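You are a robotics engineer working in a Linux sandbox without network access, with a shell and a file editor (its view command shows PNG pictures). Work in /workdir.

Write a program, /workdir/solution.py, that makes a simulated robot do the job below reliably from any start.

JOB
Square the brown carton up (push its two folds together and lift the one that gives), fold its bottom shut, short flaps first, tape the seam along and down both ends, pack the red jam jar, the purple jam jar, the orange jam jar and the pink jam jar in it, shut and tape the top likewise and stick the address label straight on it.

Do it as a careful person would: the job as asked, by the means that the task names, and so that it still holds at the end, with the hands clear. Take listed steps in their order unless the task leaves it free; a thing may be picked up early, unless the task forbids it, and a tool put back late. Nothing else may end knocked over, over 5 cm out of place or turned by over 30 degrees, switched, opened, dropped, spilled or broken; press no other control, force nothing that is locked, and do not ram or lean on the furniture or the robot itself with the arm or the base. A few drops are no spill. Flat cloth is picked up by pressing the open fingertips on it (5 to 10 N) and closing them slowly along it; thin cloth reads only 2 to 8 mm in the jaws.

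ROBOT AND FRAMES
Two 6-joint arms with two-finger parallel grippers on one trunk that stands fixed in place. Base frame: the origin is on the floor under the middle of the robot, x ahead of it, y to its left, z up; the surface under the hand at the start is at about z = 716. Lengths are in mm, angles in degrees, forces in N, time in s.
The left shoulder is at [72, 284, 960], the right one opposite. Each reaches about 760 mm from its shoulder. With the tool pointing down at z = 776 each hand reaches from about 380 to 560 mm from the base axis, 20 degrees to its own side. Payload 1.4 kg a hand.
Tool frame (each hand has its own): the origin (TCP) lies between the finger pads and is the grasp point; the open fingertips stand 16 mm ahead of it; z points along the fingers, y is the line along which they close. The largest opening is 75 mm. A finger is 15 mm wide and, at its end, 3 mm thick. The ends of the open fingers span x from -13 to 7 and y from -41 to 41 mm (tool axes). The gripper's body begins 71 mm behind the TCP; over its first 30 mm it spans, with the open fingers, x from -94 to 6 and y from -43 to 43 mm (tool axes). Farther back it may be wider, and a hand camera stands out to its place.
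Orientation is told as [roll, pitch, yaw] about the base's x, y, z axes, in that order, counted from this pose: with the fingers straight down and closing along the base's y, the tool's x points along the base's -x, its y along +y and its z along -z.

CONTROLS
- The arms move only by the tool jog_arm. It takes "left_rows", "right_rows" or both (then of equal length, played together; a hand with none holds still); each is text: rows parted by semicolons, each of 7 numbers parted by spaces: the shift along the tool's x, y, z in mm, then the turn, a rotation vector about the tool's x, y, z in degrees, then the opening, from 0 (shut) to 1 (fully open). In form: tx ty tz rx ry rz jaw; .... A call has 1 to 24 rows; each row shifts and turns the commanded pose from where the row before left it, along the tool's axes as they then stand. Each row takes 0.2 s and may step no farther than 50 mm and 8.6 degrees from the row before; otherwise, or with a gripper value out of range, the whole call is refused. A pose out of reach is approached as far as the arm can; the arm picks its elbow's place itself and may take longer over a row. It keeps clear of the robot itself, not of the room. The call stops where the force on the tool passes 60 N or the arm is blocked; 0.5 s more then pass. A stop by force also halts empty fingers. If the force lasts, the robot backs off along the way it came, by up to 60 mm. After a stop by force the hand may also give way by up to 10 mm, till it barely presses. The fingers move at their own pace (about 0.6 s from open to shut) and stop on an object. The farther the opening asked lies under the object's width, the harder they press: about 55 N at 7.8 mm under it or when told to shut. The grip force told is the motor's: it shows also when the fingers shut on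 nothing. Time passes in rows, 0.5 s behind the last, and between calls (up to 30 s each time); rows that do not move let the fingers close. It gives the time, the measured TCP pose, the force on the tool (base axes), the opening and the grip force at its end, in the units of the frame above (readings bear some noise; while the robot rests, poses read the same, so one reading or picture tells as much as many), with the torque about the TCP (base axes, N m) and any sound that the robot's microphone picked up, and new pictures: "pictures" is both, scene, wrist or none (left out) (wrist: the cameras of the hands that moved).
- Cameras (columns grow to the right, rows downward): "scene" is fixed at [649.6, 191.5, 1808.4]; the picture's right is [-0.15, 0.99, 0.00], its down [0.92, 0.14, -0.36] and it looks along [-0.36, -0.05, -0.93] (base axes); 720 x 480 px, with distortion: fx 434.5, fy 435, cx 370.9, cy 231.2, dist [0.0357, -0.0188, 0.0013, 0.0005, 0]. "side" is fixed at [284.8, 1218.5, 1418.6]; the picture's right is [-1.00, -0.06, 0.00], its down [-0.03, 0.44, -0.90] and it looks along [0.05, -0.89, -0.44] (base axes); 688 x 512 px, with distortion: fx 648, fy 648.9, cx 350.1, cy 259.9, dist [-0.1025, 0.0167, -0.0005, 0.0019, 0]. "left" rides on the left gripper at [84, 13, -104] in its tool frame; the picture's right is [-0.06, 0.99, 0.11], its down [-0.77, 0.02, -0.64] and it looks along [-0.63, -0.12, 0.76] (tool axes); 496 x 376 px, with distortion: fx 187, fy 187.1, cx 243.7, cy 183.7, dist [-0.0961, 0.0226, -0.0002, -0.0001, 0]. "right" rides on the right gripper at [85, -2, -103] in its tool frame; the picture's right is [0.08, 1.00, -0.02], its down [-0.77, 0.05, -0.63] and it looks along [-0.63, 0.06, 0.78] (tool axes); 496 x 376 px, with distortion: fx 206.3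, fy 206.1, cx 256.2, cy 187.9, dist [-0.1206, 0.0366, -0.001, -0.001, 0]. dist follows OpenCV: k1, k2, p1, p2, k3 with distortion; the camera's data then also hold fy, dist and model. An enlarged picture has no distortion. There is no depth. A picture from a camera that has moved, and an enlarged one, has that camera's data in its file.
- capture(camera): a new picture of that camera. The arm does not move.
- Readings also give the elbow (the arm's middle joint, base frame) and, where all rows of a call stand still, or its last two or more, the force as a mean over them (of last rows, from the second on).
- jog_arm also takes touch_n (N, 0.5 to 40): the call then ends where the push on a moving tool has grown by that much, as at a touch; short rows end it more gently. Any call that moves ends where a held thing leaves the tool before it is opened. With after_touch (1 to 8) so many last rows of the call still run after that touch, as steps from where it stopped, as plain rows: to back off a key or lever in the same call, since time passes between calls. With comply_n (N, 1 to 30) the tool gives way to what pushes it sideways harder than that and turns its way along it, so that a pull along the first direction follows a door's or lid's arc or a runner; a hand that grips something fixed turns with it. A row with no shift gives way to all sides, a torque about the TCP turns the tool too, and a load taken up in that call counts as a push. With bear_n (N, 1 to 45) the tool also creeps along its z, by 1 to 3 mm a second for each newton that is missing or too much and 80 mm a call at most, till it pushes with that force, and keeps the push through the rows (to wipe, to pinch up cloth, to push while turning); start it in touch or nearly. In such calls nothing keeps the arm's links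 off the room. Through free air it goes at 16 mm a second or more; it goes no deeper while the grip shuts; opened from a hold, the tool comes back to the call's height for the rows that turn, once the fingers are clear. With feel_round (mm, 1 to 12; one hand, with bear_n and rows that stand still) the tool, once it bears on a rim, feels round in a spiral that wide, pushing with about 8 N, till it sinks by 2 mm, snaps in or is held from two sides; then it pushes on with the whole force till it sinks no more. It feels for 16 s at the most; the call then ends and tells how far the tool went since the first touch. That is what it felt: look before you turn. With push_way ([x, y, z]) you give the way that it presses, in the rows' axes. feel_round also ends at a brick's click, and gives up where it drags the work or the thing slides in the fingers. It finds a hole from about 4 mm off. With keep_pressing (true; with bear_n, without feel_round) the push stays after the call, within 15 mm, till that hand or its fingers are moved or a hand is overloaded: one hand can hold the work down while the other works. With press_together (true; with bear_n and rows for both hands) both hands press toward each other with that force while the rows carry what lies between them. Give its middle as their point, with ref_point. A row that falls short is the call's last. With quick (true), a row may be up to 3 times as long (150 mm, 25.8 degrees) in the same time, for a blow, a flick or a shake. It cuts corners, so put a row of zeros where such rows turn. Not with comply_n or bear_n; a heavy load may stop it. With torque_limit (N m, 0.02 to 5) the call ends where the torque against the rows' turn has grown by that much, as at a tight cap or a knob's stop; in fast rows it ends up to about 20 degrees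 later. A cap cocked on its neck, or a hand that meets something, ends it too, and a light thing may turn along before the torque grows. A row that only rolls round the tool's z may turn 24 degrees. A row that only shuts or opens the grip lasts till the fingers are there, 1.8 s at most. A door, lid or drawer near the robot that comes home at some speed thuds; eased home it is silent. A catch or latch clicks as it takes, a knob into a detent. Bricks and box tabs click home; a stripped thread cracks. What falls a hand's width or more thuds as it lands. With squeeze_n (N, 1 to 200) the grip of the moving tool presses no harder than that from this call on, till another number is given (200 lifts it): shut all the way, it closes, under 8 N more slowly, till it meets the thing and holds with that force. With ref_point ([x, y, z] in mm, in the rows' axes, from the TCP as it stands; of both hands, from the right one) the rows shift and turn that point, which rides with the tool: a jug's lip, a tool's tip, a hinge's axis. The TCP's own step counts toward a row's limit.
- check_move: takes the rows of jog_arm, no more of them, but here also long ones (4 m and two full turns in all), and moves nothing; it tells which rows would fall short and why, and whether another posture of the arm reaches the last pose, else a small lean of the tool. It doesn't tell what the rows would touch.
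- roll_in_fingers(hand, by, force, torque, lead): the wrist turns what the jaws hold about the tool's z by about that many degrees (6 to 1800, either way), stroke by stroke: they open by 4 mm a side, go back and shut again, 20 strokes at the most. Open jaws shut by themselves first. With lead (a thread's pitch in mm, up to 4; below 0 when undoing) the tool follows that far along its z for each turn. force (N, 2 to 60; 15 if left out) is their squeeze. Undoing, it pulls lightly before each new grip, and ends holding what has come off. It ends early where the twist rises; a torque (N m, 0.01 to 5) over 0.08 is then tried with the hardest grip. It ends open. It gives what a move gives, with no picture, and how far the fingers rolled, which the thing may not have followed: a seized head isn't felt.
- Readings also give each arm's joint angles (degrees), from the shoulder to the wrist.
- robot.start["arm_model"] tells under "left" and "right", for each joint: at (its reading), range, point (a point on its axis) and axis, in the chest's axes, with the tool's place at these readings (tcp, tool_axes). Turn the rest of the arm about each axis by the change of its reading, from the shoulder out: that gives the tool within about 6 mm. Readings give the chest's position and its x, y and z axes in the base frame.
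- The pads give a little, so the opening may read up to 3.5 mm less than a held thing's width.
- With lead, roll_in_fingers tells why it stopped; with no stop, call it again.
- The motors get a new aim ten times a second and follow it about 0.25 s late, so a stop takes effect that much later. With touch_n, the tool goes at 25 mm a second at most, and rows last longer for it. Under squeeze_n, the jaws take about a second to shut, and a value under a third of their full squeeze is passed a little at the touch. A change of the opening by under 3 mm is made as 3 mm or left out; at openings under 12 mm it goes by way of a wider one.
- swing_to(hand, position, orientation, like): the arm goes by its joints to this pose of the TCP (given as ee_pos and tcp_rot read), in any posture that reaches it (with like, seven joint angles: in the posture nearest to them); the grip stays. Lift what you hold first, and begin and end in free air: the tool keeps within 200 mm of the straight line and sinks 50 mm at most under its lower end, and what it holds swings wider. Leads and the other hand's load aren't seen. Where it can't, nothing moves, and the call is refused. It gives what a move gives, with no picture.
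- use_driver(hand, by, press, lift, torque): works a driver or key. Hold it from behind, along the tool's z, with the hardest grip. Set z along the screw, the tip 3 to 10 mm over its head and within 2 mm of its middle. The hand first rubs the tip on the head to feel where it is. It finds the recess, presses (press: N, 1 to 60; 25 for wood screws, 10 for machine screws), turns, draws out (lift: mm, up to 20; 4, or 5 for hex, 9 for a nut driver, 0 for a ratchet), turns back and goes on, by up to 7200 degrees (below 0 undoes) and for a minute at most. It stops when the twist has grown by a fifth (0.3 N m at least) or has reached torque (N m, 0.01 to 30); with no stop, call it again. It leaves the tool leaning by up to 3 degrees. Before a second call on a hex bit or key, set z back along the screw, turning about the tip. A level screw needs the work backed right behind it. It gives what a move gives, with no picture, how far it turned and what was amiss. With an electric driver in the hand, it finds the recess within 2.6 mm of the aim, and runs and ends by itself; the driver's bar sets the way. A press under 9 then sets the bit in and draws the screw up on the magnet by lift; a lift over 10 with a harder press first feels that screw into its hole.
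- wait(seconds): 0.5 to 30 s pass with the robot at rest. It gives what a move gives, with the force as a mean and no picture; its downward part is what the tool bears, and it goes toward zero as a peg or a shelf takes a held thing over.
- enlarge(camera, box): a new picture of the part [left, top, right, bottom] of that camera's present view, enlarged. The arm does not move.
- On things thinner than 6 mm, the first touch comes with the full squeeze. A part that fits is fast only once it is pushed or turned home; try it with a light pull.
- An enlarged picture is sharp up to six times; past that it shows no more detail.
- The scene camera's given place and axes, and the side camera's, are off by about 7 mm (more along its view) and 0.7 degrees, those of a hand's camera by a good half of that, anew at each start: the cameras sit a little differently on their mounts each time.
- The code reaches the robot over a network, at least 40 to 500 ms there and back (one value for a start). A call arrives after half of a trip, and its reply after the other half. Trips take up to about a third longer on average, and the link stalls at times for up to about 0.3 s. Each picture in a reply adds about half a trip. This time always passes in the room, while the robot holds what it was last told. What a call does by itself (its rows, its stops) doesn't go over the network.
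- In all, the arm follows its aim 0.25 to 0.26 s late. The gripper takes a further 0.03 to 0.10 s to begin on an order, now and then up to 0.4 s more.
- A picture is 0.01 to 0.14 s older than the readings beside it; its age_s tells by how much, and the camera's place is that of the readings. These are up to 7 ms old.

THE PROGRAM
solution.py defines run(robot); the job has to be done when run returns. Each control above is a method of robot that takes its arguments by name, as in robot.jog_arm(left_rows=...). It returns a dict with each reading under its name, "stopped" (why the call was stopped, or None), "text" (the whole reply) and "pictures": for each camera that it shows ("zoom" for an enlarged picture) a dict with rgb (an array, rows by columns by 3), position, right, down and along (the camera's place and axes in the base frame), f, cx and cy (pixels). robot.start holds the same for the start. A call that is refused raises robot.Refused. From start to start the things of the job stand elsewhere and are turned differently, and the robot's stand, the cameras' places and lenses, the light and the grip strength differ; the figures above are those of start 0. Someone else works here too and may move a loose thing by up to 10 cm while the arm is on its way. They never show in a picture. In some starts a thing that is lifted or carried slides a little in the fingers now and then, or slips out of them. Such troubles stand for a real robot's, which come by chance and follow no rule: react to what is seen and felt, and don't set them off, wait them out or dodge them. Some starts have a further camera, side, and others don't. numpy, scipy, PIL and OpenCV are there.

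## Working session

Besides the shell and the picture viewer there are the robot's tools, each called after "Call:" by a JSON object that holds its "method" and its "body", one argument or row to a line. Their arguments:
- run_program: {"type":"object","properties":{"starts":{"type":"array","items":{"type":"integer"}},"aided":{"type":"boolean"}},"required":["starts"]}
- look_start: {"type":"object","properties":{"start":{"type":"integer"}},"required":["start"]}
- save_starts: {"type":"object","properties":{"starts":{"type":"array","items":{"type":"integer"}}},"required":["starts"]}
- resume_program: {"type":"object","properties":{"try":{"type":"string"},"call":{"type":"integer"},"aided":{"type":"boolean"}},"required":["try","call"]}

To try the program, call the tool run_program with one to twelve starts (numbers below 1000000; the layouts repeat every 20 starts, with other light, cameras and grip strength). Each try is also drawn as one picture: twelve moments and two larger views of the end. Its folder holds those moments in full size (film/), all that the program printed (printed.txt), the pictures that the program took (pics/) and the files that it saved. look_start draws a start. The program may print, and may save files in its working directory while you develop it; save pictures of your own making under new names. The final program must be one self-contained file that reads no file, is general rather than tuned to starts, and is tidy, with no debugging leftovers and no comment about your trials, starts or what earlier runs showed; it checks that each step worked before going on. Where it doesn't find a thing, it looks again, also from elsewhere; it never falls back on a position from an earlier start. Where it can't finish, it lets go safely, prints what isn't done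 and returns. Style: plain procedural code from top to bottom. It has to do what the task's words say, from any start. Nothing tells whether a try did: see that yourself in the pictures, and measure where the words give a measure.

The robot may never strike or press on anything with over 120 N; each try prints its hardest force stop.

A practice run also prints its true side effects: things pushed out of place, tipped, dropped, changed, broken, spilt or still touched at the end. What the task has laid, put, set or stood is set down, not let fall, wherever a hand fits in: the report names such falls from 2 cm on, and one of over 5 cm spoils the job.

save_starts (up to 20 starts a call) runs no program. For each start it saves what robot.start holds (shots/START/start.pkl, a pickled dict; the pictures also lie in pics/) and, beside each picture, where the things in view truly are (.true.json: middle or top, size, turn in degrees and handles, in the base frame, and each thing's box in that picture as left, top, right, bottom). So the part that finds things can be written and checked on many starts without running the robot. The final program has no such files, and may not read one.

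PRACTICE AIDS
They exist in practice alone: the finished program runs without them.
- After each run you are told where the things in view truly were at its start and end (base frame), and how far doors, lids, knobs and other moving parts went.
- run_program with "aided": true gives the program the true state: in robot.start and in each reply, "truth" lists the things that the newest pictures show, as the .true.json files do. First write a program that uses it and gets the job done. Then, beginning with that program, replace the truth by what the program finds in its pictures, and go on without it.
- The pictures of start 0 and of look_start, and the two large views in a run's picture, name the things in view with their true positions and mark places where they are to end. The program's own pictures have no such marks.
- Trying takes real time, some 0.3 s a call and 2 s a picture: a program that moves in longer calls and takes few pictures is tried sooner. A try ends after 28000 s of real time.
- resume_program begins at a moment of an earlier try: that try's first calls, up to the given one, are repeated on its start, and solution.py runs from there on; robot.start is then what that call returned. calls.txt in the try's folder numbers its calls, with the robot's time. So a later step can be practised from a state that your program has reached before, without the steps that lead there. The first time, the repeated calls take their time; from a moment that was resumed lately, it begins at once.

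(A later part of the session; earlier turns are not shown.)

```bash
cd /workdir && cat src/c_vision.py
```

```text
# ---------------------------------------------------------------- pictures

def look(robot, camera, around=None, reach=250.0):
    """A picture with all that is needed to measure in it; the scene camera can enlarge the part around a point."""
    if around is None:
        picture = robot.capture(camera=camera)["pictures"][camera]
    else:
        whole = S["scene"]
        pixels = project(whole, around + reach * np.vstack([np.eye(3), -np.eye(3)]) @ whole["axes"].T)
        box = np.clip([pixels.min(axis=0), pixels.max(axis=0)], 0, whole["rgb"].shape[1::-1])
        picture = robot.enlarge(camera=camera, box=[int(edge) for edge in box.ravel()])["pictures"]["zoom"]
    view = {"camera": camera, "rgb": picture["rgb"], "middle": vec(picture["cx"], picture["cy"]),
            "focal": vec(picture["f"], picture.get("fy", picture["f"])), "dist": vec(*picture.get("dist", np.zeros(5))),
            "told": (vec(*picture["position"]), np.column_stack([picture[key] for key in ("right", "down", "along")])),
            "arms": {hand: (motor_angles(hand), opening(hand) / 75) for hand in HANDS}}
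    keep_view(view)  #DEV
    return develop(view)


def camera_pose(view):
    """Where a camera truly was, by what is known of the joints' and the mounts' errors."""
    camera, (eye, A) = view["camera"], view["told"]
    eye, A = eye + A @ S["mount"][camera][:3], A @ from_rotvec(S["mount"][camera][3:])
    if camera in HANDS:
        q = view["arms"][camera][0]
        (told, true), (T, R) = forward(camera, np.array([q, q + misread(camera, q)]))
        eye, A = rectified(camera, eye, A)
        eye, A = true + R @ T.T @ (eye - told), R @ T.T @ A
    return eye, A


def develop(view):
    """Adds the camera's true pose, the arms, and the colours as they differ from the table's."""
    view["eye"], view["axes"] = camera_pose(view)
    spheres = np.vstack([balls(hand, q + misread(hand, q), jaw) for hand, (q, jaw) in view["arms"].items()])
    view["balls"] = spheres[norm(spheres[:, :3] - view["eye"]) > spheres[:, 3] + 30]
    light = np.log(cv2.GaussianBlur(view["rgb"].astype(np.float32), (0, 0), 0.8) + 4)
    hues = np.dstack([light[..., 0] - light[..., 1], light[..., 1] - light[..., 2], light.mean(axis=2)])
    view["tint"] = S["tint"].get(view["camera"], vec(-0.07, 0.2, 4.6))
    seen = sample(hues, project(view, table_grid(np.arange(280, 620, 8), np.arange(-400, 500, 8))))
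    seen = seen[np.abs(seen - view["tint"]) @ vec(1, 0.3, 0.1) < (0.1 if view["camera"] in S["tint"] else 0.3)]
    if len(seen) > 300:
        cool = seen[:, 0] - seen[:, 1] / 3
        view["tint"] = np.median(seen[np.abs(cool - np.percentile(cool, 25)) < 0.04], axis=0)
    view["hues"] = hues - view["tint"]
    return view


def table_grid(xs, ys, height=0.0):
    return np.stack(np.meshgrid(xs, ys, [S["table"] + height], indexing="ij"), axis=-1)[:, :, 0]


def project(view, points):
    """The pixels of points; not a number for those behind the camera or far to its side."""
    d = (points - view["eye"]) @ view["axes"]
    depth = np.where(d[..., 2] > 0.38 * norm(d), d[..., 2], np.nan)
    x, y, (k1, k2, p1, p2, k3) = d[..., 0] / depth, d[..., 1] / depth, view["dist"]
    r = x * x + y * y
    g = 1 + r * (k1 + r * (k2 + r * k3))
    bent = np.stack([x * g + 2 * p1 * x * y + p2 * (r + 2 * x * x), y * g + p1 * (r + 2 * y * y) + 2 * p2 * x * y], axis=-1)
    return view["middle"] + view["focal"] * bent


def sample(image, pixels):
    """An image's values at a grid of pixels; not a number outside it."""
    pixels = np.nan_to_num(pixels, nan=-9).astype(np.float32)
    return cv2.remap(image.astype(np.float32, copy=False), pixels[..., 0], pixels[..., 1], cv2.INTER_LINEAR, borderValue=(np.nan,) * 3)


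def hidden(view, points, spare=3.0):
    """Which points an arm hides."""
    rays, middles = points - view["eye"], view["balls"][:, :3] - view["eye"]
    along = unit(rays) @ middles.T
    nearest = np.clip(along, 0, norm(rays)[..., None])
    return (norm(middles) ** 2 - 2 * along * nearest + nearest ** 2 < (view["balls"][:, 3] + spare) ** 2).any(axis=-1)


def in_sight(view, points):
    pixels = project(view, points)
    return ((pixels > 4) & (pixels < vec(*view["rgb"].shape[1::-1]) - 5)).all(axis=-1) & ~hidden(view, points)


# Each colour test is above zero for its colour.

def brown(hues):
    return np.minimum(hues[..., 0] / 0.35, (hues[..., 0] + hues[..., 1]) / 0.58) - 0.5


def card(hues):
    return np.minimum(brown(hues), 0.65 - hues[..., 1])


def green(hues):
    return np.minimum(0.085 - np.abs(hues[..., 0] - hues[..., 1] / 3), 0.3 - np.abs(hues[..., 1])) * 6


def red(hues):
    return np.minimum(hues[..., 0] - 0.55, hues[..., 0] - hues[..., 1] - 0.48)


def yellow(hues):
    return hues[..., 1] - 0.6


def white(hues):
    return np.minimum(hues[..., 2] - 0.22, 0.3 - np.abs(hues[..., 0] + hues[..., 1]))


# ---------------------------------------------------------------- finding things

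CELL = 4.0
MAP_X, MAP_Y = np.arange(60, 900, CELL), np.arange(-720, 760, CELL)


def from_above(view, colour, height=0.0):
    """A map of the table as if all in view lay at one height: 1 for the colour, -1 for others, 0 where it isn't seen."""
    points = table_grid(MAP_X, MAP_Y, height)
    return (np.nan_to_num(np.clip(8 * colour(sample(view["hues"], project(view, points))), -1, 1)) * ~hidden(view, points)).astype(np.float32)


def stamp(shape, yaw, reach):
    """A shape, given as a function of its own x and y, drawn on the map's cells."""
    x, y = np.mgrid[-reach:reach + 1:CELL, -reach:reach + 1:CELL]
    return shape(x * cos(yaw) + y * sin(yaw), y * cos(yaw) - x * sin(yaw)).astype(np.float32)


def oblong(x, y, length, width):
    return 1.0 * ((np.abs(x) < length / 2) & (np.abs(y) < width / 2))


def best_match(seen, shape, yaws, reach):
    """How well a shape of signed weights fits a map at best (1 is perfect), and its x, y and yaw there."""
    found = []
    for yaw in yaws:
        weights = stamp(shape, yaw, reach)
        _, score, _, (j, i) = cv2.minMaxLoc(cv2.filter2D(seen, -1, weights / np.abs(weights).sum(), borderType=cv2.BORDER_CONSTANT))
        found.append((score, MAP_X[i], MAP_Y[j], yaw))
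    score, *place = max(found)
    return score, vec(*place)


def pierced(view, points, slabs):
    """Which rays from the camera through the points meet a slab."""
    middles, A, halves = slabs
    start = np.einsum("sj,sjk->sk", view["eye"] - middles, A)
    way = np.einsum("nj,sjk->nsk", points - view["eye"], A) + 1e-9
    one, two = (-halves - start) / way, (halves - start) / way
    return (np.maximum(np.minimum(one, two).max(axis=2), 0) < np.maximum(one, two).min(axis=2)).any(axis=1)


def covered(view, slabs, spare=4.0):
    """A map of where slabs hide the table."""
    points = table_grid(MAP_X, MAP_Y)
    return pierced(view, points.reshape(-1, 3), (*slabs[:2], slabs[2] + spare)).reshape(points.shape[:2])


def on_slabs(slabs, which, local):
    return slabs[0][which] + np.einsum("njk,nk->nj", slabs[1][which], local)


def outline_marks(view, colour, slabs, reach):
    """Points on the slabs' outline, each with the nearest edge of the image across it: slab, place on it, normal, pixel."""
    rim = [(k, *(side * np.eye(3)[1 - run]), *np.eye(3)[run], t)
           for k, half in enumerate(slabs[2]) for run in (0, 1) for side in (1, -1)
           for t in np.linspace(-half[run], half[run], 3 + int(half[run] / 4.5))[1:-1]]
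    rim = np.array(rim)
    which, out, run = rim[:, 0].astype(int), rim[:, 1:4], rim[:, 4:7]
    local = out * slabs[2][which] + run * rim[:, 7:]
    across = unit(np.cross(np.einsum("nj,njk->nk", on_slabs(slabs, which, local) - view["eye"], slabs[1][which]), run))
    across *= np.sign((across * out).sum(axis=1))[:, None]
    local[:, 2] = np.sign(across[:, 2]) * slabs[2][which, 2]
    points, beside = on_slabs(slabs, which, local), on_slabs(slabs, which, local + across / 4)
    keep = in_sight(view, points) & ~pierced(view, beside, slabs) & ~pierced(view, on_slabs(slabs, which, local + 5 * across), slabs)
    which, local, run, points, beside = which[keep], local[keep], run[keep], points[keep], beside[keep]
    if not keep.any():
        return which, local, np.zeros((0, 2)), np.zeros((0, 2))
    pixels = project(view, points)
    normal = unit(project(view, on_slabs(slabs, which, local + run)) - pixels)[:, ::-1] * (1, -1)
    normal *= 4 * ((project(view, beside) - pixels) * normal).sum(axis=1)[:, None]
    steps = np.linspace(-reach, reach, 41)
    values = colour(sample(view["hues"], pixels[:, None] + steps[:, None] * normal[:, None]))
    before, after = values[:, :-1], values[:, 1:]
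    edges = np.where((before > 0) & (after <= 0), steps[:-1] + before / (before - after + 1e-9) * reach / 20, np.inf)
    edge = edges[np.arange(len(edges)), np.abs(edges).argmin(axis=1)]
    pixels += np.where(np.isfinite(edge), edge, np.nan)[:, None] * normal
    steps = np.linspace(-4, 4, 17)
    for _ in range(2):
        hues = sample(view["hues"], pixels[:, None] + steps[:, None] * unit(normal)[:, None])
        fall = np.maximum(-np.diff(np.clip(colour(hues) + 0.5, 0, 1.3) * np.exp(hues[..., 2])), 1e-4) ** 3
        pixels += (fall @ (steps[1:] - 0.25) / fall.sum(axis=1))[:, None] * unit(normal)
    return which, local, normal, pixels


def misfit(view, slabs, marks):
    """How many millimetres each mark lies outside its edge."""
    which, local, normal, pixels = marks
    return ((project(view, on_slabs(slabs, which, local)) - pixels) * normal).sum(axis=1) / (normal ** 2).sum(axis=1)


def fit(views, colour, model, guess, doubt, reaches):
    """Fits the numbers of a model of slabs to the outline of a colour. Gives them, their covariance and the share of the outline found."""
    numbers, free = guess.astype(float), np.flatnonzero(doubt)
    for reach in reaches:
        marks = [outline_marks(view, colour, model(numbers), reach) for view in views]

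        def misses(trial):
            slabs = model(trial)
            return np.concatenate([misfit(view, slabs, found) for view, found in zip(views, marks)])

        miss = misses(numbers)
        slopes = np.column_stack([misses(numbers + 0.1 * np.eye(len(guess))[k]) - miss for k in free]) / 0.1
        seen = np.isfinite(slopes).all(axis=1)
        miss, slopes, change = miss[seen], slopes[seen], np.zeros(len(free))
        for width in (reach, reach / 2, reach / 3, reach / 4, reach / 4):
            weighted = slopes.T / (1 + ((miss + slopes @ change) / width) ** 2) ** 2 / (2 + reach)
            cover = np.linalg.inv(weighted @ slopes + np.diag(1 / doubt[free] ** 2))
            change = -cover @ (weighted @ miss + (numbers - guess)[free] / doubt[free] ** 2)
        numbers[free] += change
    draw_fit(views, model(numbers), marks)  #DEV
    return numbers, cover, (np.abs(miss + slopes @ change) < 2.5).sum() / max(len(seen), 12)


# ---------------------------------------------------------------- the carton

# The carton's numbers: the middle of its front wall, its turn (yaw, tip, roll), the angle between its walls,
# and the angles of the bottom flaps and the top flaps on the front, right, back and left wall.
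PLACE, YAW, TIP, ROLL, SKEW, BOTTOM, TOP = slice(0, 3), 3, 4, 5, 6, slice(7, 11), slice(11, 15)
CARD = 3.5
HALF_LONG, HALF_SHORT, HALF_HIGH, FLAP = 101.75, 76.75, 48.2, 76.2


def carton_axes(numbers):
    return about(2, numbers[YAW]) @ about(0, numbers[TIP]) @ about(1, numbers[ROLL])


def carton_slabs(numbers):
    """The four walls and eight flaps as middles, axes and half sizes."""
    skew = numbers[SKEW]
    rise, long, short = vec(cos(skew), 0, sin(skew)), 100 + sin(skew) * CARD / 2, 75 + sin(skew) * CARD / 2
    layer = UP * CARD * max(cos(skew), 0) ** 2
    middles = np.array([0 * X, long * X + short * rise, 2 * short * rise + layer, short * rise - long * X + layer])
    A = about(1, -vec(0, skew, 180, 180 + skew))
    widths, hinges = vec(100, 75, 100, 75), HALF_HIGH - vec(0, 3.8, 0, 3.8)
    slabs = [(middles, A, np.column_stack([widths, hinges, np.full(4, CARD / 2)]))]
    for end, angles in ((-1, numbers[BOTTOM]), (1, numbers[TOP])):
        F = A @ about(0, end * angles)
        slabs.append((middles + end * (hinges[:, None] * Y + FLAP / 2 * F[..., 1]), F,
                      np.column_stack([widths - 3, np.full(4, FLAP / 2), np.full(4, CARD / 2)])))
    middles, A, halves = map(np.concatenate, zip(*slabs))
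    return numbers[PLACE] + middles @ carton_axes(numbers).T, carton_axes(numbers) @ A, halves


def upper_face(numbers):
    """The upper face of the flat carton, as slabs without thickness."""
    middles, A, halves = (part[[2, 3, 6, 7, 10, 11]] for part in carton_slabs(numbers))
    return middles + UP * CARD / 2, A, halves * (1, 1, 0.01)


def find_flat_carton(view):
    """The numbers of the flat carton in a picture of the whole table, or None."""
    score, (x, y, yaw) = best_match(from_above(view, card), lambda x, y: 3 * oblong(x, y, 350, 249) - 2 * oblong(x, y, 382, 281),
                                    np.arange(-150, -30, 3), 240)
    if score < 0.5:
        return None
    guess = np.r_[x - 75 * cos(yaw), y - 75 * sin(yaw), S["table"] + CARD / 2, yaw, 0, 0, 2, np.zeros(8)]
    return fit([view], brown, upper_face, guess, np.r_[20, 20, 0, 5, np.zeros(11)], (16, 10))[0]


# ---------------------------------------------------------------- the other things

# In the tape gun's own axes: x from the handle to the nose, z up as it lies, counted from the middle of the tape's width.
GUN_HEIGHT, HUB, HANDLE, ROLLER = 25.0, vec(37, 11, 0), vec(-91, -17, 0), vec(142, -48, 0)
GUN_BALLS = np.array([(x, -17, 0, 17) for x in range(-145, -20, 24)] + [(37 + 27 * cos(k), 11 + 27 * sin(k), 2, 30) for k in range(0, 360, 45)]
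                     + [(-25, -20, -8, 20), (70, -42, -8, 20), (105, -25, 0, 24), (128, -52, 0, 25), (138, -42, 0, 22)], float)
TRAY_FLOOR, JAR_SHAPE = 5.5, 2.8        # a jar's height over its lid's radius


def joined(*parts):
    return tuple(map(np.concatenate, zip(*parts)))


def slab(middle, A, half):
    return middle[None], A[None], vec(*half)[None]


def disc(middle, radius, A=np.eye(3)):
    return np.tile(middle, (8, 1)), A @ about(2, np.arange(0, 180, 22.5)), np.tile(vec(radius, radius / 5, 0.1), (8, 1))


def lying(place, height):
    """The middle and axes of a thing at x, y and yaw on the table."""
    return vec(*place[:2], S["table"] + height), about(2, place[2])


def gun_red(middle, A):
    return joined(slab(middle + A @ HANDLE, A, (66, 11.5, 10)), disc(middle + A @ (HUB + 25 * UP), 36.5, A))


def gun_boxes(place):
    middle, A = lying(place, GUN_HEIGHT)
    return [(middle + A @ at, A, half) for at, half in ((HANDLE, vec(68, 14, 16)), (HUB, vec(52, 52, 33)), (vec(115, -40, 0), vec(40, 32, 28)))]


def find_gun(robot, view):
    def shape(x, y):
        off = np.hypot(x - HUB[0], y - HUB[1])
        return 1.5 * (off < 36) - 0.5 * (off < 52) + 2 * oblong(x + 91, y + 17, 130, 24) - 0.5 * oblong(x + 91, y + 17, 150, 56)

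    score, place = best_match(from_above(view, red, 38), shape, np.arange(-180, 180, 5), 172)
    if score > 0.45:
        near = look(robot, "scene", lying(place, 30)[0], 190) if view["camera"] == "scene" else view
        place, _, share = fit([near], red, lambda x: gun_red(*lying(x, GUN_HEIGHT)), place, vec(10, 10, 5), (10, 5, 3))
        log("gun", fm(place, 1), "%.2f %.2f" % (score, share))  #DEV
        return place if share > 0.5 else None


def find_label(robot, view):
    score, place = best_match(from_above(view, white, 75), lambda x, y: 1.7 * oblong(x, y, 114, 76) - 0.7 * oblong(x, y, 146, 112),
                              np.arange(-85, 95, 5), 96)
    if score > 0.45:
        near = look(robot, "scene", lying(place, 75)[0], 120) if view["camera"] == "scene" else view
        place, _, share = fit([near], white, lambda x: slab(*lying(x, 75), (57, 38, 0.1)), place, vec(10, 10, 5), (8, 4, 3))
        log("label", fm(place, 1), "%.2f %.2f" % (score, share))  #DEV
        return place if share > 0.5 else None


def feeder_boxes(place):
    middle, A = lying(place, 75)
    return [(middle + A @ vec(26, 0, -38), A, vec(60, 61, 38)), (middle, A, vec(57, 38, 1))]


def tray_boxes(place):
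    return [(*lying(place, 8), vec(place[3], place[3], 16) / 2)]


def find_tray(_, view):
    seen = -from_above(view, green, 10) * (S["on table"] > 0)
    seen[covered(view, carton_slabs(S["carton"])) | (MAP_Y > 100)] = -1
    found = []
    for size in range(172, 220, 8):
        score, place = best_match(seen, lambda x, y: 4 * oblong(x, y, size, size) - 3 * oblong(x, y, size + 28, size + 28), np.arange(-45, 45, 3), 168)
        found.append((score, *place, size - 8))
    log("tray", fm(max(found), 2))  #DEV
    return vec(*max(found)[1:]) if max(found)[0] > 0.5 else None


def find_lids(view, around, reach, heights=(74,), radii=np.arange(21, 28, 0.5)):
    """The round edges of a lid's size near a place, as x, y, z and radius, the clearest first."""
    steps, (x, y), found = np.arange(-reach, reach + 1.0), np.mgrid[-30:31, -30:31], []
    for height in heights:
        points = table_grid(around[0] + steps, around[1] + steps, height)
        light = cv2.GaussianBlur(np.log(sample(view["rgb"], project(view, points)) + 10), (0, 0), 0.6)
        edges = np.nan_to_num(((np.gradient(light, axis=0) + 1j * np.gradient(light, axis=1)) ** 2).sum(axis=2))
        edges /= np.abs(edges) + 0.01
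        for radius in radii:
            ring = np.exp(-(np.hypot(x, y) - radius) ** 2 + 2j * np.arctan2(y, x))
            score = (cv2.filter2D(edges.real, -1, ring.real) + cv2.filter2D(edges.imag, -1, ring.imag)) / np.abs(ring).sum()
            peaks = (score > 0.48) & (score == cv2.dilate(score, np.ones((9, 9))))
            found += [(value, *point, radius) for value, point in zip(score[peaks], points[peaks])]
    lids = []
    for value, *lid in sorted(found, reverse=True):
        if all(norm(known[:2] - lid[:2]) > 40 for known in lids):
            log("lid %.2f" % value, fm(lid, 1))  #DEV
            lids.append(vec(*lid))
    return lids


def largest_patch(mask):
    """The corners, in x and y, of the hull round a map's largest patch."""
    patch = max(cv2.findContours(mask.astype(np.uint8), cv2.RETR_EXTERNAL, cv2.CHAIN_APPROX_SIMPLE)[0], key=cv2.contourArea, default=None)
    if patch is None or cv2.contourArea(patch) * CELL ** 2 < 12000:
        return np.zeros((0, 2))
    return cv2.approxPolyDP(cv2.convexHull(patch), 2, True)[:, 0, ::-1] * CELL + (MAP_X[0], MAP_Y[0])


def find_placard(view, known):
    """A box that holds the placard, leaning back from the line of its foot."""
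    pale = from_above(view, lambda hues: np.minimum(hues[..., 0] - hues[..., 1] / 3 - 0.05, -yellow(hues))) > 0
    pale &= ~known & (S["on table"] > 8) & (MAP_X > 500)[:, None]
    corners = largest_patch(cv2.morphologyEx(cv2.medianBlur(pale.astype(np.uint8), 7), cv2.MORPH_OPEN, np.ones((7, 7))))
    sides = [(one, two) for one, two in zip(corners, np.roll(corners, 1, axis=0)) if abs(one[1] - two[1]) > 180]
    if not sides:
        return [(vec(800, 0, S["table"]), np.eye(3), vec(200, 600, 280))]
    one, two = sorted(min(sides, key=lambda side: side[0][0] + side[1][0]), key=lambda corner: corner[1])
    A = about(2, atan(*(two - one)[::-1]) - 90) @ about(1, 15)
    return [(vec(*(one + two) / 2, S["table"]) + A @ vec(60, 0, 150), A, vec(60, norm(two - one) / 2 + 15, 150))]


def find_cloth(view):
    corners = largest_patch((from_above(view, yellow) > 0) & (S["on table"] > 0) & (MAP_X > 500)[:, None])
    if len(corners) < 3:
        return []
    middle, size, yaw = cv2.minAreaRect(corners.astype(np.float32))
    return [(*lying((*middle, yaw), 8), vec(*size, 16) / 2)]


def find_bench():
    """A box for the higher furniture that begins at the table's right end."""
    top = table_grid(MAP_X, MAP_Y)[S["on table"] > 0]
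    right, left = (top[np.abs(top[:, 1] - y) < CELL, 0].min() for y in (-250, 350))
    A = about(2, atan(right - left, 600))
    return [(A @ vec(400, (top @ A)[:, 1].min() - 295, S["table"]), A, vec(700, 300, 175))]


def distance_inside(mask):
    inner, outer = (cv2.distanceTransform(part.astype(np.uint8), cv2.DIST_L2, 5) for part in (mask, ~mask))
    return (inner - outer) * CELL


def on_map(chart, points):
    i, j = (np.clip(np.rint((points[..., k] - axis[0]) / CELL).astype(int), 0, len(axis) - 1) for k, axis in enumerate((MAP_X, MAP_Y)))
    return chart[i, j]


def find_table(view):
    """A map of how far each place lies inside the table's edge."""
    bare = cv2.medianBlur(from_above(view, green), 3) > 0
    count, labels, sizes, _ = cv2.connectedComponentsWithStats(cv2.morphologyEx(bare.astype(np.uint8), cv2.MORPH_OPEN, np.ones((3, 3))))
    middle = np.unique(labels[(MAP_X > 300) & (MAP_X < 650)][:, np.abs(MAP_Y) < 380])
    bare = np.isin(labels, [k for k in middle if k and sizes[k, cv2.CC_STAT_AREA] > 300])
    hull = cv2.fillConvexPoly(np.zeros(bare.shape, np.uint8), cv2.convexHull(np.argwhere(bare)[:, ::-1].astype(np.int32)), 1)
    return distance_inside(hull > 0)
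```

```bash
cd /workdir && cat src/d_survey.py src/e_plan.py src/f_square.py
```

```text
# ---------------------------------------------------------------- getting to know the arms

def survey_postures(hand, view, count=12):
    """Postures far apart from each other, on the hand's own side, from which its camera sees the flat carton."""
    side = 1 if hand == "left" else -1
    q = np.random.default_rng(1).uniform((-60, -15, 40, -78, 25, -112), (60, 85, 165, 78, 155, 112), (30000, 6))
    spheres = balls(hand, q)
    q = q[(room(spheres, hand).min(axis=0) > 40) & ((side * spheres[..., 1] - spheres[..., 3]).min(axis=1) > 45)]
    p, R = forward(hand, view["arms"][hand][0])
    eye, A = R.T @ (view["eye"] - p), R.T @ view["axes"]
    angles = np.arange(0, 360, 15)
    rim = np.column_stack([75 + np.clip(250 * cos(angles), -180, 180), np.clip(180 * sin(angles), -130, 130), 0 * angles])
    rim = S["carton"][PLACE] + rim @ carton_axes(S["carton"]).T
    sights = []
    for p, R, spheres in zip(*forward(hand, q), balls(hand, q)):
        trial = dict(view, eye=p + R @ eye, axes=R @ A, balls=spheres[:16])
        away = trial["eye"] - rim.mean(axis=0)
        sights.append(in_sight(trial, rim).mean() - max(0, 0.55 - unit(away)[2]) * 3 - max(0, norm(away) - 480) / 300)
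    q = q[np.array(sights) >= min(0.78, np.sort(sights)[-60])]
    scaled, chosen = q / vec(25, 25, 30, 40, 35, 70), [0]
    for _ in range(count):
        chosen.append(norm(scaled[:, None] - scaled[chosen]).min(axis=1).argmax())
    return sorted(q[chosen[1:]], key=lambda one: one[5])


def sighting(view):
    """The flat carton's pose in a camera's own axes, with the weights that its six numbers deserve, or None."""
    doubt = np.r_[30, 30, 30, 5, 5, 5, np.zeros(9)]
    numbers, cover, share = fit([develop(view)], brown, upper_face, S["carton"], doubt, (60, 30, 15, 8, 4, 4))
    log("sight", view["n"], view["camera"], fm((numbers - S["carton"])[:6], 1), fm(np.sqrt(np.diag(cover)), 1), "%.2f" % share)  #DEV
    if share < 0.6:
        return None
    A, arm = carton_axes(numbers), np.radians(numbers[PLACE] - view["eye"])
    spin, wobble = np.eye(6), np.eye(6)
    spin[3:, 3:], wobble[:3, 3:] = A[:, [2, 0, 1]], np.cross(arm, np.eye(3))
    cover = 2 * spin @ cover @ spin.T + wobble * vec(0.7, 0.7, 0.7, 0.15, 0.15, 0.15) ** 2 @ wobble.T * (view["camera"] in HANDS)
    return view, (numbers[PLACE] - view["eye"]) @ view["axes"], view["axes"].T @ A, np.linalg.inv(np.linalg.cholesky(cover))


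def calibrate(views):
    """Finds the arms' and the cameras' errors that make all pictures agree on the flat carton. Gives the pictures that do."""
    sightings = [found for found in map(sighting, views) if found]
    # For each arm: the joints' offsets, the base's shift and tilt, the camera's shift and turn. Then the scene camera's, and the hand cameras' scale.
    usual = np.r_[np.tile(np.r_[0, 0.25, 0.3, np.zeros(7), -0.7, np.zeros(6)], 2), np.zeros(6), 1.008]
    spread = np.r_[np.tile(np.repeat([0.5, 2.2, 20, 0.3, 3, 0.25], [3, 3, 3, 2, 3, 3]), 2), 4, 4, 10, 0.45, 0.45, 0.45, 0.01]

    def misses(x):
        parts = [(x[4:] - usual) / spread]
        S["carton"][:4], S["mount"]["scene"] = x[:4], x[38:44]
        for hand, arm in zip(HANDS, x[4:38].reshape(2, -1)):
            S["offsets"][hand], S["mount"][hand] = arm[:6], arm[11:]
            S["base"][hand] = BASE[hand] + arm[6:9], from_rotvec(vec(*arm[9:11], 0))
            ahead = BASE[hand] + vec(280, 0, -100)
            parts.append((forward(hand, joints(hand, *rectified(hand, ahead, DOWN_POSE)) + arm[:6])[0] - ahead - 3 * UP) / 4)
        for view, place, A, weights in sightings:
            eye, C = camera_pose(view)
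            parts.append(weights @ np.r_[eye + C @ place * x[44] ** (view["camera"] in HANDS) - x[:3], rotvec(C @ A @ about(2, -x[3]))])
        return np.concatenate(parts)

    solved = least_squares(misses, np.r_[S["carton"][:4], usual], loss="soft_l1", f_scale=2.0, ftol=1e-4, x_scale=np.r_[5, 5, 5, 1, spread])
    left_over = norm(misses(solved.x)[len(usual) + 6:].reshape(-1, 6))
    S["table"] = S["carton"][2] - CARD / 2
    log("calib", fm(S["carton"][:4], 1), fm(left_over), "scale %.3f" % solved.x[44], *[fm(a, 1) for a in solved.x[4:38].reshape(2, -1)])  #DEV
    return [view for (view, *_), miss in zip(sightings, left_over) if miss < 8]


def overview(robot):
    """A picture of the whole table, with the arms out of the way."""
    swing(robot, aside("left"), aside("right"))
    S["scene"] = look(robot, "scene")
    return S["scene"]


def watching(hand, point):
    """A waypoint from which a hand's camera, held high, looks toward a place."""
    way = unit((point - BASE[hand]) * (1, 1, 0))
    return tip(hand, vec(*(BASE[hand] + 270 * way)[:2], S["table"] + 290), lean(way, 5, -way))


def look_down(robot, hand, point):
    swing(robot, **{hand: watching(hand, point)})
    return look(robot, hand)


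def search(robot, name, finder, hand, view=None):
    """What a finder gives: from the picture at hand, else from a clear overview, else from a hand's camera."""
    side = 1 if hand == "left" else -1
    for take in (lambda: view or look(robot, "scene"), lambda: overview(robot),
                 lambda: look_down(robot, hand, vec(450, 150 * side, 0)), lambda: look_down(robot, hand, vec(450, 450 * side, 0))):
        found = finder(robot, take())
        if found is not None:
            return found
    raise Trouble("the %s was not found" % name)


def get_to_know_arms(robot):
    """Looks at the flat carton from many postures, which shows the arms' and cameras' errors and the table's height."""
    S["things"] = {"low things": [(vec(500, 0, 700), np.eye(3), vec(500, 900, 130))], "placard": [(vec(900, 0, 700), np.eye(3), vec(320, 900, 320))],
                   "bench": [(vec(300, -900, 700), np.eye(3), vec(600, 440, 200))]}
    grip(robot, 0.0, 0.0)
    for _ in range(3):
        S["carton"] = search(robot, "carton", lambda _, view: find_flat_carton(view), "left", overview(robot))
        middle = S["carton"][PLACE] + 75 * carton_axes(S["carton"])[:, 0]
        views = [look(robot, "scene", middle, 260)]
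        for pair in zip(*[survey_postures(hand, look(robot, hand)) for hand in HANDS]):
            swing(robot, *[(*forward(hand, q), 0.0) for hand, q in zip(HANDS, pair)])
            S["reading"] = robot.wait(seconds=0.5)
            views += [look(robot, hand) for hand in HANDS]
        calibrate(views)
        good = calibrate(views)
        tints = {camera: [view["tint"] for view in good if view["camera"] == camera] for camera in S["mount"]}
        if tints["scene"] and min(len(tints[hand]) for hand in HANDS) >= 8:
            S["tint"] = {camera: np.median(seen, axis=0) for camera, seen in tints.items()}
            return
    raise Trouble("the pictures of the carton do not agree")


def find_jars(robot, view, count):
    """The lids of the jars that are still to be packed; their size tells their height."""
    tray = lying(S["tray"], 40)[0]
    near = look(robot, "scene", tray, 210) if view["camera"] == "scene" else view
    lids = find_lids(near, tray, 210)
    if len(lids) >= count:
        return find_lids(near, tray, 210, [TRAY_FLOOR + JAR_SHAPE * np.mean(lids[:count], axis=0)[3]])[:count]


def jar_boxes(lids):
    return [(lid[:3] - UP * 37, about(2, yaw), vec(27, 12, 37)) for lid in lids for yaw in (0, 45, 90, 135)]


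def take_stock(robot):
    """Finds all things on the table."""
    view = overview(robot)
    S["on table"] = find_table(view)
    S["gun"] = search(robot, "tape gun", find_gun, "left", view)
    S["label"] = search(robot, "label", find_label, "left", view)
    S["tray"] = search(robot, "tray", find_tray, "right", view)
    S["lids"] = search(robot, "set of jars", lambda robot, view: find_jars(robot, view, 4), "right", view)
    S["things"] = {"gun": gun_boxes(S["gun"]), "feeder": feeder_boxes(S["label"]), "tray": tray_boxes(S["tray"]), "jars": jar_boxes(S["lids"])}
    known = covered(view, joined(carton_slabs(S["carton"]), *[slab(*box) for boxes in S["things"].values() for box in boxes]), 10)
    S["things"].update(placard=find_placard(view, known), cloth=find_cloth(view), bench=find_bench())


# ---------------------------------------------------------------- holds, and places that leave room for them

def hold(hand, point, R, jaw=0.0, push=0 * UP, at=FINGERTIP):
    """What a hand is to do, told in the axes of the thing that it works on."""
    return hand, point, R, jaw, push, at


def shifted(holds, by, back=0.0):
    """Holds moved aside and drawn back along the fingers, without their push."""
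    return [hold(hand, point + by - back * R[:, 2], R, jaw, at=at) for hand, point, R, jaw, _, at in holds]


def opposed(left, right, squeeze):
    """Two holds that also squeeze along the level line between them."""
    line = unit((right[1] - left[1]) * (1, 1, 0)) * squeeze
    return [(*one[:4], one[4] + side * line, one[5]) for one, side in ((left, 1), (right, -1))]


ROOM = (0 * X, np.eye(3))


def moved(frame, holds):
    """Holds on a thing, told in the axes in which its frame is."""
    origin, A = frame
    return [(hand, origin + A @ point, A @ R, jaw, A @ push, at) for hand, point, R, jaw, push, at in holds]


def waypoints(frame, holds):
    ways = {}
    for one in moved(frame, holds):
        ways.setdefault(one[0], []).append(tip(*one))
    return ways


def reach(robot, frame, holds, **options):
    """Swings the hands to a hold each."""
    swing(robot, **{hand: way[0] for hand, way in waypoints(frame, holds).items()}, **options)


def work(robot, frame, *stages, step=12.0, **options):
    """Moves the hands through their holds, stage by stage."""
    move(robot, **waypoints(frame, sum(stages, [])), step=step, **options)


def approach(robot, frame, holds, locate):
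    """Brings the hands near a thing and looks again from there, till it has stayed where it was. Gives its frame."""
    for _ in range(4):
        reach(robot, frame, holds)
        before, frame = frame, locate(robot)
        if norm(frame[0] - before[0]) < 10 and norm(rotvec(before[1].T @ frame[1])) < 6:
            return frame
    raise Trouble("the thing does not stay in its place")


def sweep(first, last, step=8):
    return np.linspace(first, last, 2 + int(abs(last - first) / step))


def grid(*ranges):
    return np.stack(np.meshgrid(*ranges, indexing="ij"), axis=-1).reshape(-1, len(ranges)).astype(float)


def placed(places, local):
    """Balls given in a thing's own axes, for each x, y and yaw of it on the table."""
    middles = local[:, :3] @ about(2, -places[..., 2]) + (places * (1, 1, 0) + UP * S["table"])[..., None, :]
    return np.concatenate([middles, np.broadcast_to(local[:, 3:], middles.shape[:-1] + (1,))], axis=-1)


def best_place(places, bulk, stages, but=(), cost=0.0):
    """The place of a thing that leaves most room round its bulk and for the hands at the stages of a step, and that room.
    Degrees to a joint's limit count like millimetres."""
    A, spheres = about(2, places[:, 2]), placed(places, bulk)

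    def postures(hand, point, R, jaw, push, at):
        q = joints(hand, places * (1, 1, 0) + UP * S["table"] + A @ (point - R @ at), A @ R)
        return hand, q + give(hand, q, push * UP, at), jaw

    stages = [[postures(*one) for one in stage] for stage in stages]
    least = np.vstack([room(spheres, None, but)[1:], (on_map(S["on table"], spheres) + 6 * bulk[:, 2]).min(axis=1),
                       *[slack(q).min(axis=1) + 20 for stage in stages for _, q, _ in stage]]).min(axis=0).clip(None, 30)
    checked = np.zeros(len(places), bool)
    while not checked[best := (least - cost).argmax()]:
        some = np.argsort(np.where(checked, np.inf, cost - least))[:60]
        checked[some] = True
        for stage in stages:
            arms = {hand: balls(hand, q[some], jaw) for hand, q, jaw in stage}
            gaps = [room(arm, hand, but)[1:] for hand, arm in arms.items()]
            for gap in gaps:
                gap[0] += 15
            gaps += [balls_gap(*arms.values()) + 10] if len(arms) == 2 else []
            least[some] = np.vstack([least[some], *gaps]).min(axis=0)
    return places[best], least[best]


def ease(holds, but=("carton",)):
    """The least room that holds, told in the room's axes, leave the hands."""
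    arms = [(hand, joints(hand, point - R @ at, R), jaw) for hand, point, R, jaw, _, at in holds]
    return min(min(slack(q).min() + 20, room(balls(hand, q, jaw), hand, but)[1:].min() + 10) for hand, q, jaw in arms)


def easiest(options, stages_of, enough=25):
    """The first option whose stages leave the hands enough room, or else most."""
    return max(options, key=lambda option: min(ease(sum(stages_of(option), [])), enough))


# ---------------------------------------------------------------- keeping track of the carton

def note_carton(numbers):
    S["carton"], S["things"]["carton"] = numbers, list(zip(*carton_slabs(numbers)))


def relocated(view, numbers):
    """The carton's numbers after a search for its shape all round the place where it was."""
    seen, found = from_above(view, card), []
    for turned in range(-40, 41, 8):
        trial = numbers + turned * np.eye(15)[YAW]
        inside = distance_inside(covered(view, carton_slabs(trial), 0))
        weights = np.where(inside > 0, np.where(inside < 20, 1, 0.4), -1.0 * (inside > -20)).astype(np.float32)
        _, score, _, (j, i) = cv2.minMaxLoc(cv2.matchTemplate(np.pad(seen, 45), weights, cv2.TM_CCORR))
        trial[:2] += vec(i - 45, j - 45) * CELL * (view["eye"][2] - numbers[2]) / (view["eye"][2] - S["table"])
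        found.append((score, *trial))
    return vec(*max(found)[1:])


def see_carton(robot, doubt, cameras=(), free=HANDS):
    """Measures the carton's numbers that are in doubt. If it is not plain to see, the free hands make way and look as well."""
    for _ in range(2):
        middle = carton_slabs(S["carton"])[0].mean(axis=0)
        views = [look(robot, "scene", middle, 300)] + [look(robot, camera) for camera in cameras]
        fits = [fit(views, brown, carton_slabs, S["carton"], doubt, (24, 14, 8, 5, 4))]
        if fits[0][2] < 0.8:
            fits.append(fit(views, brown, carton_slabs, relocated(views[0], S["carton"]), doubt, (24, 14, 8, 5, 4)))
        numbers, cover, share = max(fits, key=lambda found: found[2])
        tell_carton(views, numbers, doubt, cover, [f[2] for f in fits])  #DEV
        if share > 0.55 and cover[0, 0] + cover[1, 1] < 16:
            return note_carton(numbers)
        cameras = free
        swing(robot, **{hand: watching(hand, middle) for hand in free})
    raise Trouble("the carton was not found")


def see_lying(robot):
    """The frame of the carton that lies on its front wall."""
    see_carton(robot, vec(20, 20, 0, 8, 0, 0, 20 * (S["carton"][SKEW] > 5), 0, 2, 10, 2, 0, 2, 2, 2))
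    return lying(carton_place(), 0)


def carton_place():
    return S["carton"][[0, 1, YAW]]


# ---------------------------------------------------------------- squaring up

NEAR_PAD = vec(0, 37.5, 6)


def face_holder(force):
    return [hold("left", vec(75, 25, 9), lean(X, 40, -Y - X), 0.0, -UP * force)]


def flap_lifter(angle, force):
    """The open right hand with its near pad against the edge of the upper layer's long flap."""
    inward, onward = vec(0, cos(angle), -sin(angle)), vec(0, sin(angle), cos(angle))
    push = force * (inward * np.interp(angle, (10, 45), (1, 0.1)) + onward * np.interp(angle, (0, 4, 25), (-0.4, 0.4, 1.7)))
    return [hold("right", vec(160, -HALF_HIGH, 9.5) - FLAP * inward, lean(Y, 14 + angle / 3, X), 1.0, push, NEAR_PAD)]


def layer_holder(x, force):
    return [hold("left", vec(x, -111, CARD), axes(vec(0.4, 0.68, -1), 0.15 * Y - X), 0.0, -UP * force)]


def fold_pusher(angle):
    push = vec(-np.interp(angle, (10, 45), (11, 6)), 0, np.interp(angle, (2, 14, 40), (0, 2, 0)))
    return [hold("right", vec(100 + 150 * cos(angle), -100, 150 * sin(angle) - 5), lean(-X, 15, -Y), 0.0, push)]


def wall_pusher(angle, force):
    part = np.interp(angle, (40, 90), (0, 1))
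    point = 100 * X + (150 - 20 * part) * vec(cos(angle), 0, sin(angle)) - (1 - part) * vec(5, 0, 12) - 15 * Y
    push = force * (part * vec(-sin(angle), 0, cos(angle)) - 1.5 * (1 - part) * X)
    return [hold("right", point, lean(-X, 36, 0.5 * X - Y), 0.0, push)]


def squaring_place(places):
    """The best of some places for squaring the flat carton up, and the room there."""
    bulk = grid(np.linspace(-100, 250, 9), np.linspace(-124, 124, 7), [15], [0])
    bulk = np.vstack([bulk * (1, 1, 0.3, 1), *[grid([-103 - rise], np.linspace(-120, 120, 7), [rise], [-8]) for rise in (30, 58, 80, 106)]])
    stages = [face_holder(20) + shifted(flap_lifter(0, 0), -12 * Y), face_holder(20) + flap_lifter(70, 0),
              layer_holder(78, 22) + shifted(fold_pusher(2), 16 * X), fold_pusher(75), layer_holder(30, 22)]
    return best_place(places, bulk, stages, ("carton",), norm((places - carton_place()) * (1, 1, 3)) / 60)


def drag_flat(robot):
    """Slides the flat carton under two fingertips to where both hands can work on it."""
    def fingers(place, down=0.0, onward=vec(0, 0, 0), up=0.0):
        points, ahead = placed(np.array([place, place + onward / 10]), np.array([(-70, 25, 8, 0), (215, 25, 8, 0)]))[..., :3]
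        lengths = norm(ahead - points)[:, None] + 0.2
        pushes = down * (0.4 + lengths / lengths.max()) * (0.66 * (ahead - points) / lengths - UP)
        return [tip(hand, point + UP * up, outward(hand, point), 0.0, push) for hand, point, push in zip(HANDS, points, pushes)]

    goal, most = squaring_place(grid(np.arange(420, 540, 10), np.arange(-90, 240, 10), np.arange(-110, -69, 5)))
    log("flat goal", fm(goal), round(most))  #DEV
    for _ in range(4):
        if squaring_place(carton_place()[None])[1] > min(most - 5, 15):
            return
        swing(robot, *fingers(carton_place(), up=60))
        see_lying(robot)
        start = carton_place()
        stages = [fingers(start, up=30), fingers(start), fingers(start, 4)]
        stages += [fingers(place, 6, goal - start) for place in np.linspace(start, goal, 6)]
        move(robot, *map(list, zip(*stages, fingers(goal, 4), fingers(goal), fingers(goal, up=60))), step=10)
        note_carton(np.r_[goal[:2], S["carton"][2], goal[2], S["carton"][TIP:]])
        see_lying(robot)


def open_folds(robot):
    """Bends up a flap of the upper layer, pins the lower layer there, and pushes the far fold in and up."""
    beside = shifted(flap_lifter(0, 0), -12 * Y)
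    hover = shifted(face_holder(0) + beside, 45 * UP)
    frame = approach(robot, lying(carton_place(), 0), hover, see_lying)
    work(robot, frame, hover, face_holder(0) + beside, face_holder(20) + beside)
    work(robot, frame, flap_lifter(0, 0), *[flap_lifter(angle, 4) for angle in (0, *sweep(4, 66))], step=7, or_less=True)
    peek(robot, "lifted")  #DEV
    work(robot, frame, face_holder(20) + flap_lifter(52, 0), face_holder(0) + shifted(flap_lifter(45, 0), vec(0, -15, 15)),
         shifted(face_holder(0) + flap_lifter(45, 0), vec(0, 0, 70)))
    S["carton"][BOTTOM][2] = -34
    beside = shifted(fold_pusher(2), 16 * X)
    hover = shifted(layer_holder(78, 0), 0, 50) + shifted(beside, 45 * UP)
    frame = approach(robot, see_lying(robot), hover, see_lying)
    work(robot, frame, hover, layer_holder(78, 0) + beside, layer_holder(78, 22) + shifted(fold_pusher(2), -3 * UP))
    peek(robot, "pinned")  #DEV
    work(robot, frame, *map(fold_pusher, sweep(2, 75)), step=7)
    peek(robot, "opened")  #DEV
    work(robot, frame, layer_holder(78, 22) + shifted(fold_pusher(65), 70 * X), layer_holder(78, 0), shifted(layer_holder(78, 0), 0, 50))
    S["carton"][SKEW] = 28


def set_creases(robot):
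    """Pushes the half-open carton far over and holds it there, so that it springs back to square."""
    skew = S["carton"][SKEW]
    beside = shifted(wall_pusher(skew, 0), 35 * X)
    hover = shifted(layer_holder(30, 0), 0, 50) + shifted(beside, 30 * UP)
    frame = approach(robot, lying(carton_place(), 0), hover, see_lying)
    work(robot, frame, hover, layer_holder(30, 0) + beside, layer_holder(30, 22) + wall_pusher(skew, 0))
    work(robot, frame, *[wall_pusher(angle, 4) for angle in sweep(skew, 140)])
    peek(robot, "over")  #DEV
    robot.wait(seconds=25)
    work(robot, frame, *[wall_pusher(angle, 2) for angle in sweep(132, 84)], shifted(wall_pusher(75, 0), 60 * X))
    work(robot, frame, layer_holder(30, 0), shifted(layer_holder(30, 0), 0, 50))
    S["carton"][SKEW] = 88


def square_up(robot):
    for _ in range(8):
        see_lying(robot)
        if S["carton"][SKEW] > 78:
            return
        if S["carton"][SKEW] > 17:
            set_creases(robot)
        else:
            drag_flat(robot)
            open_folds(robot)
    raise Trouble("the carton does not stay square")
```

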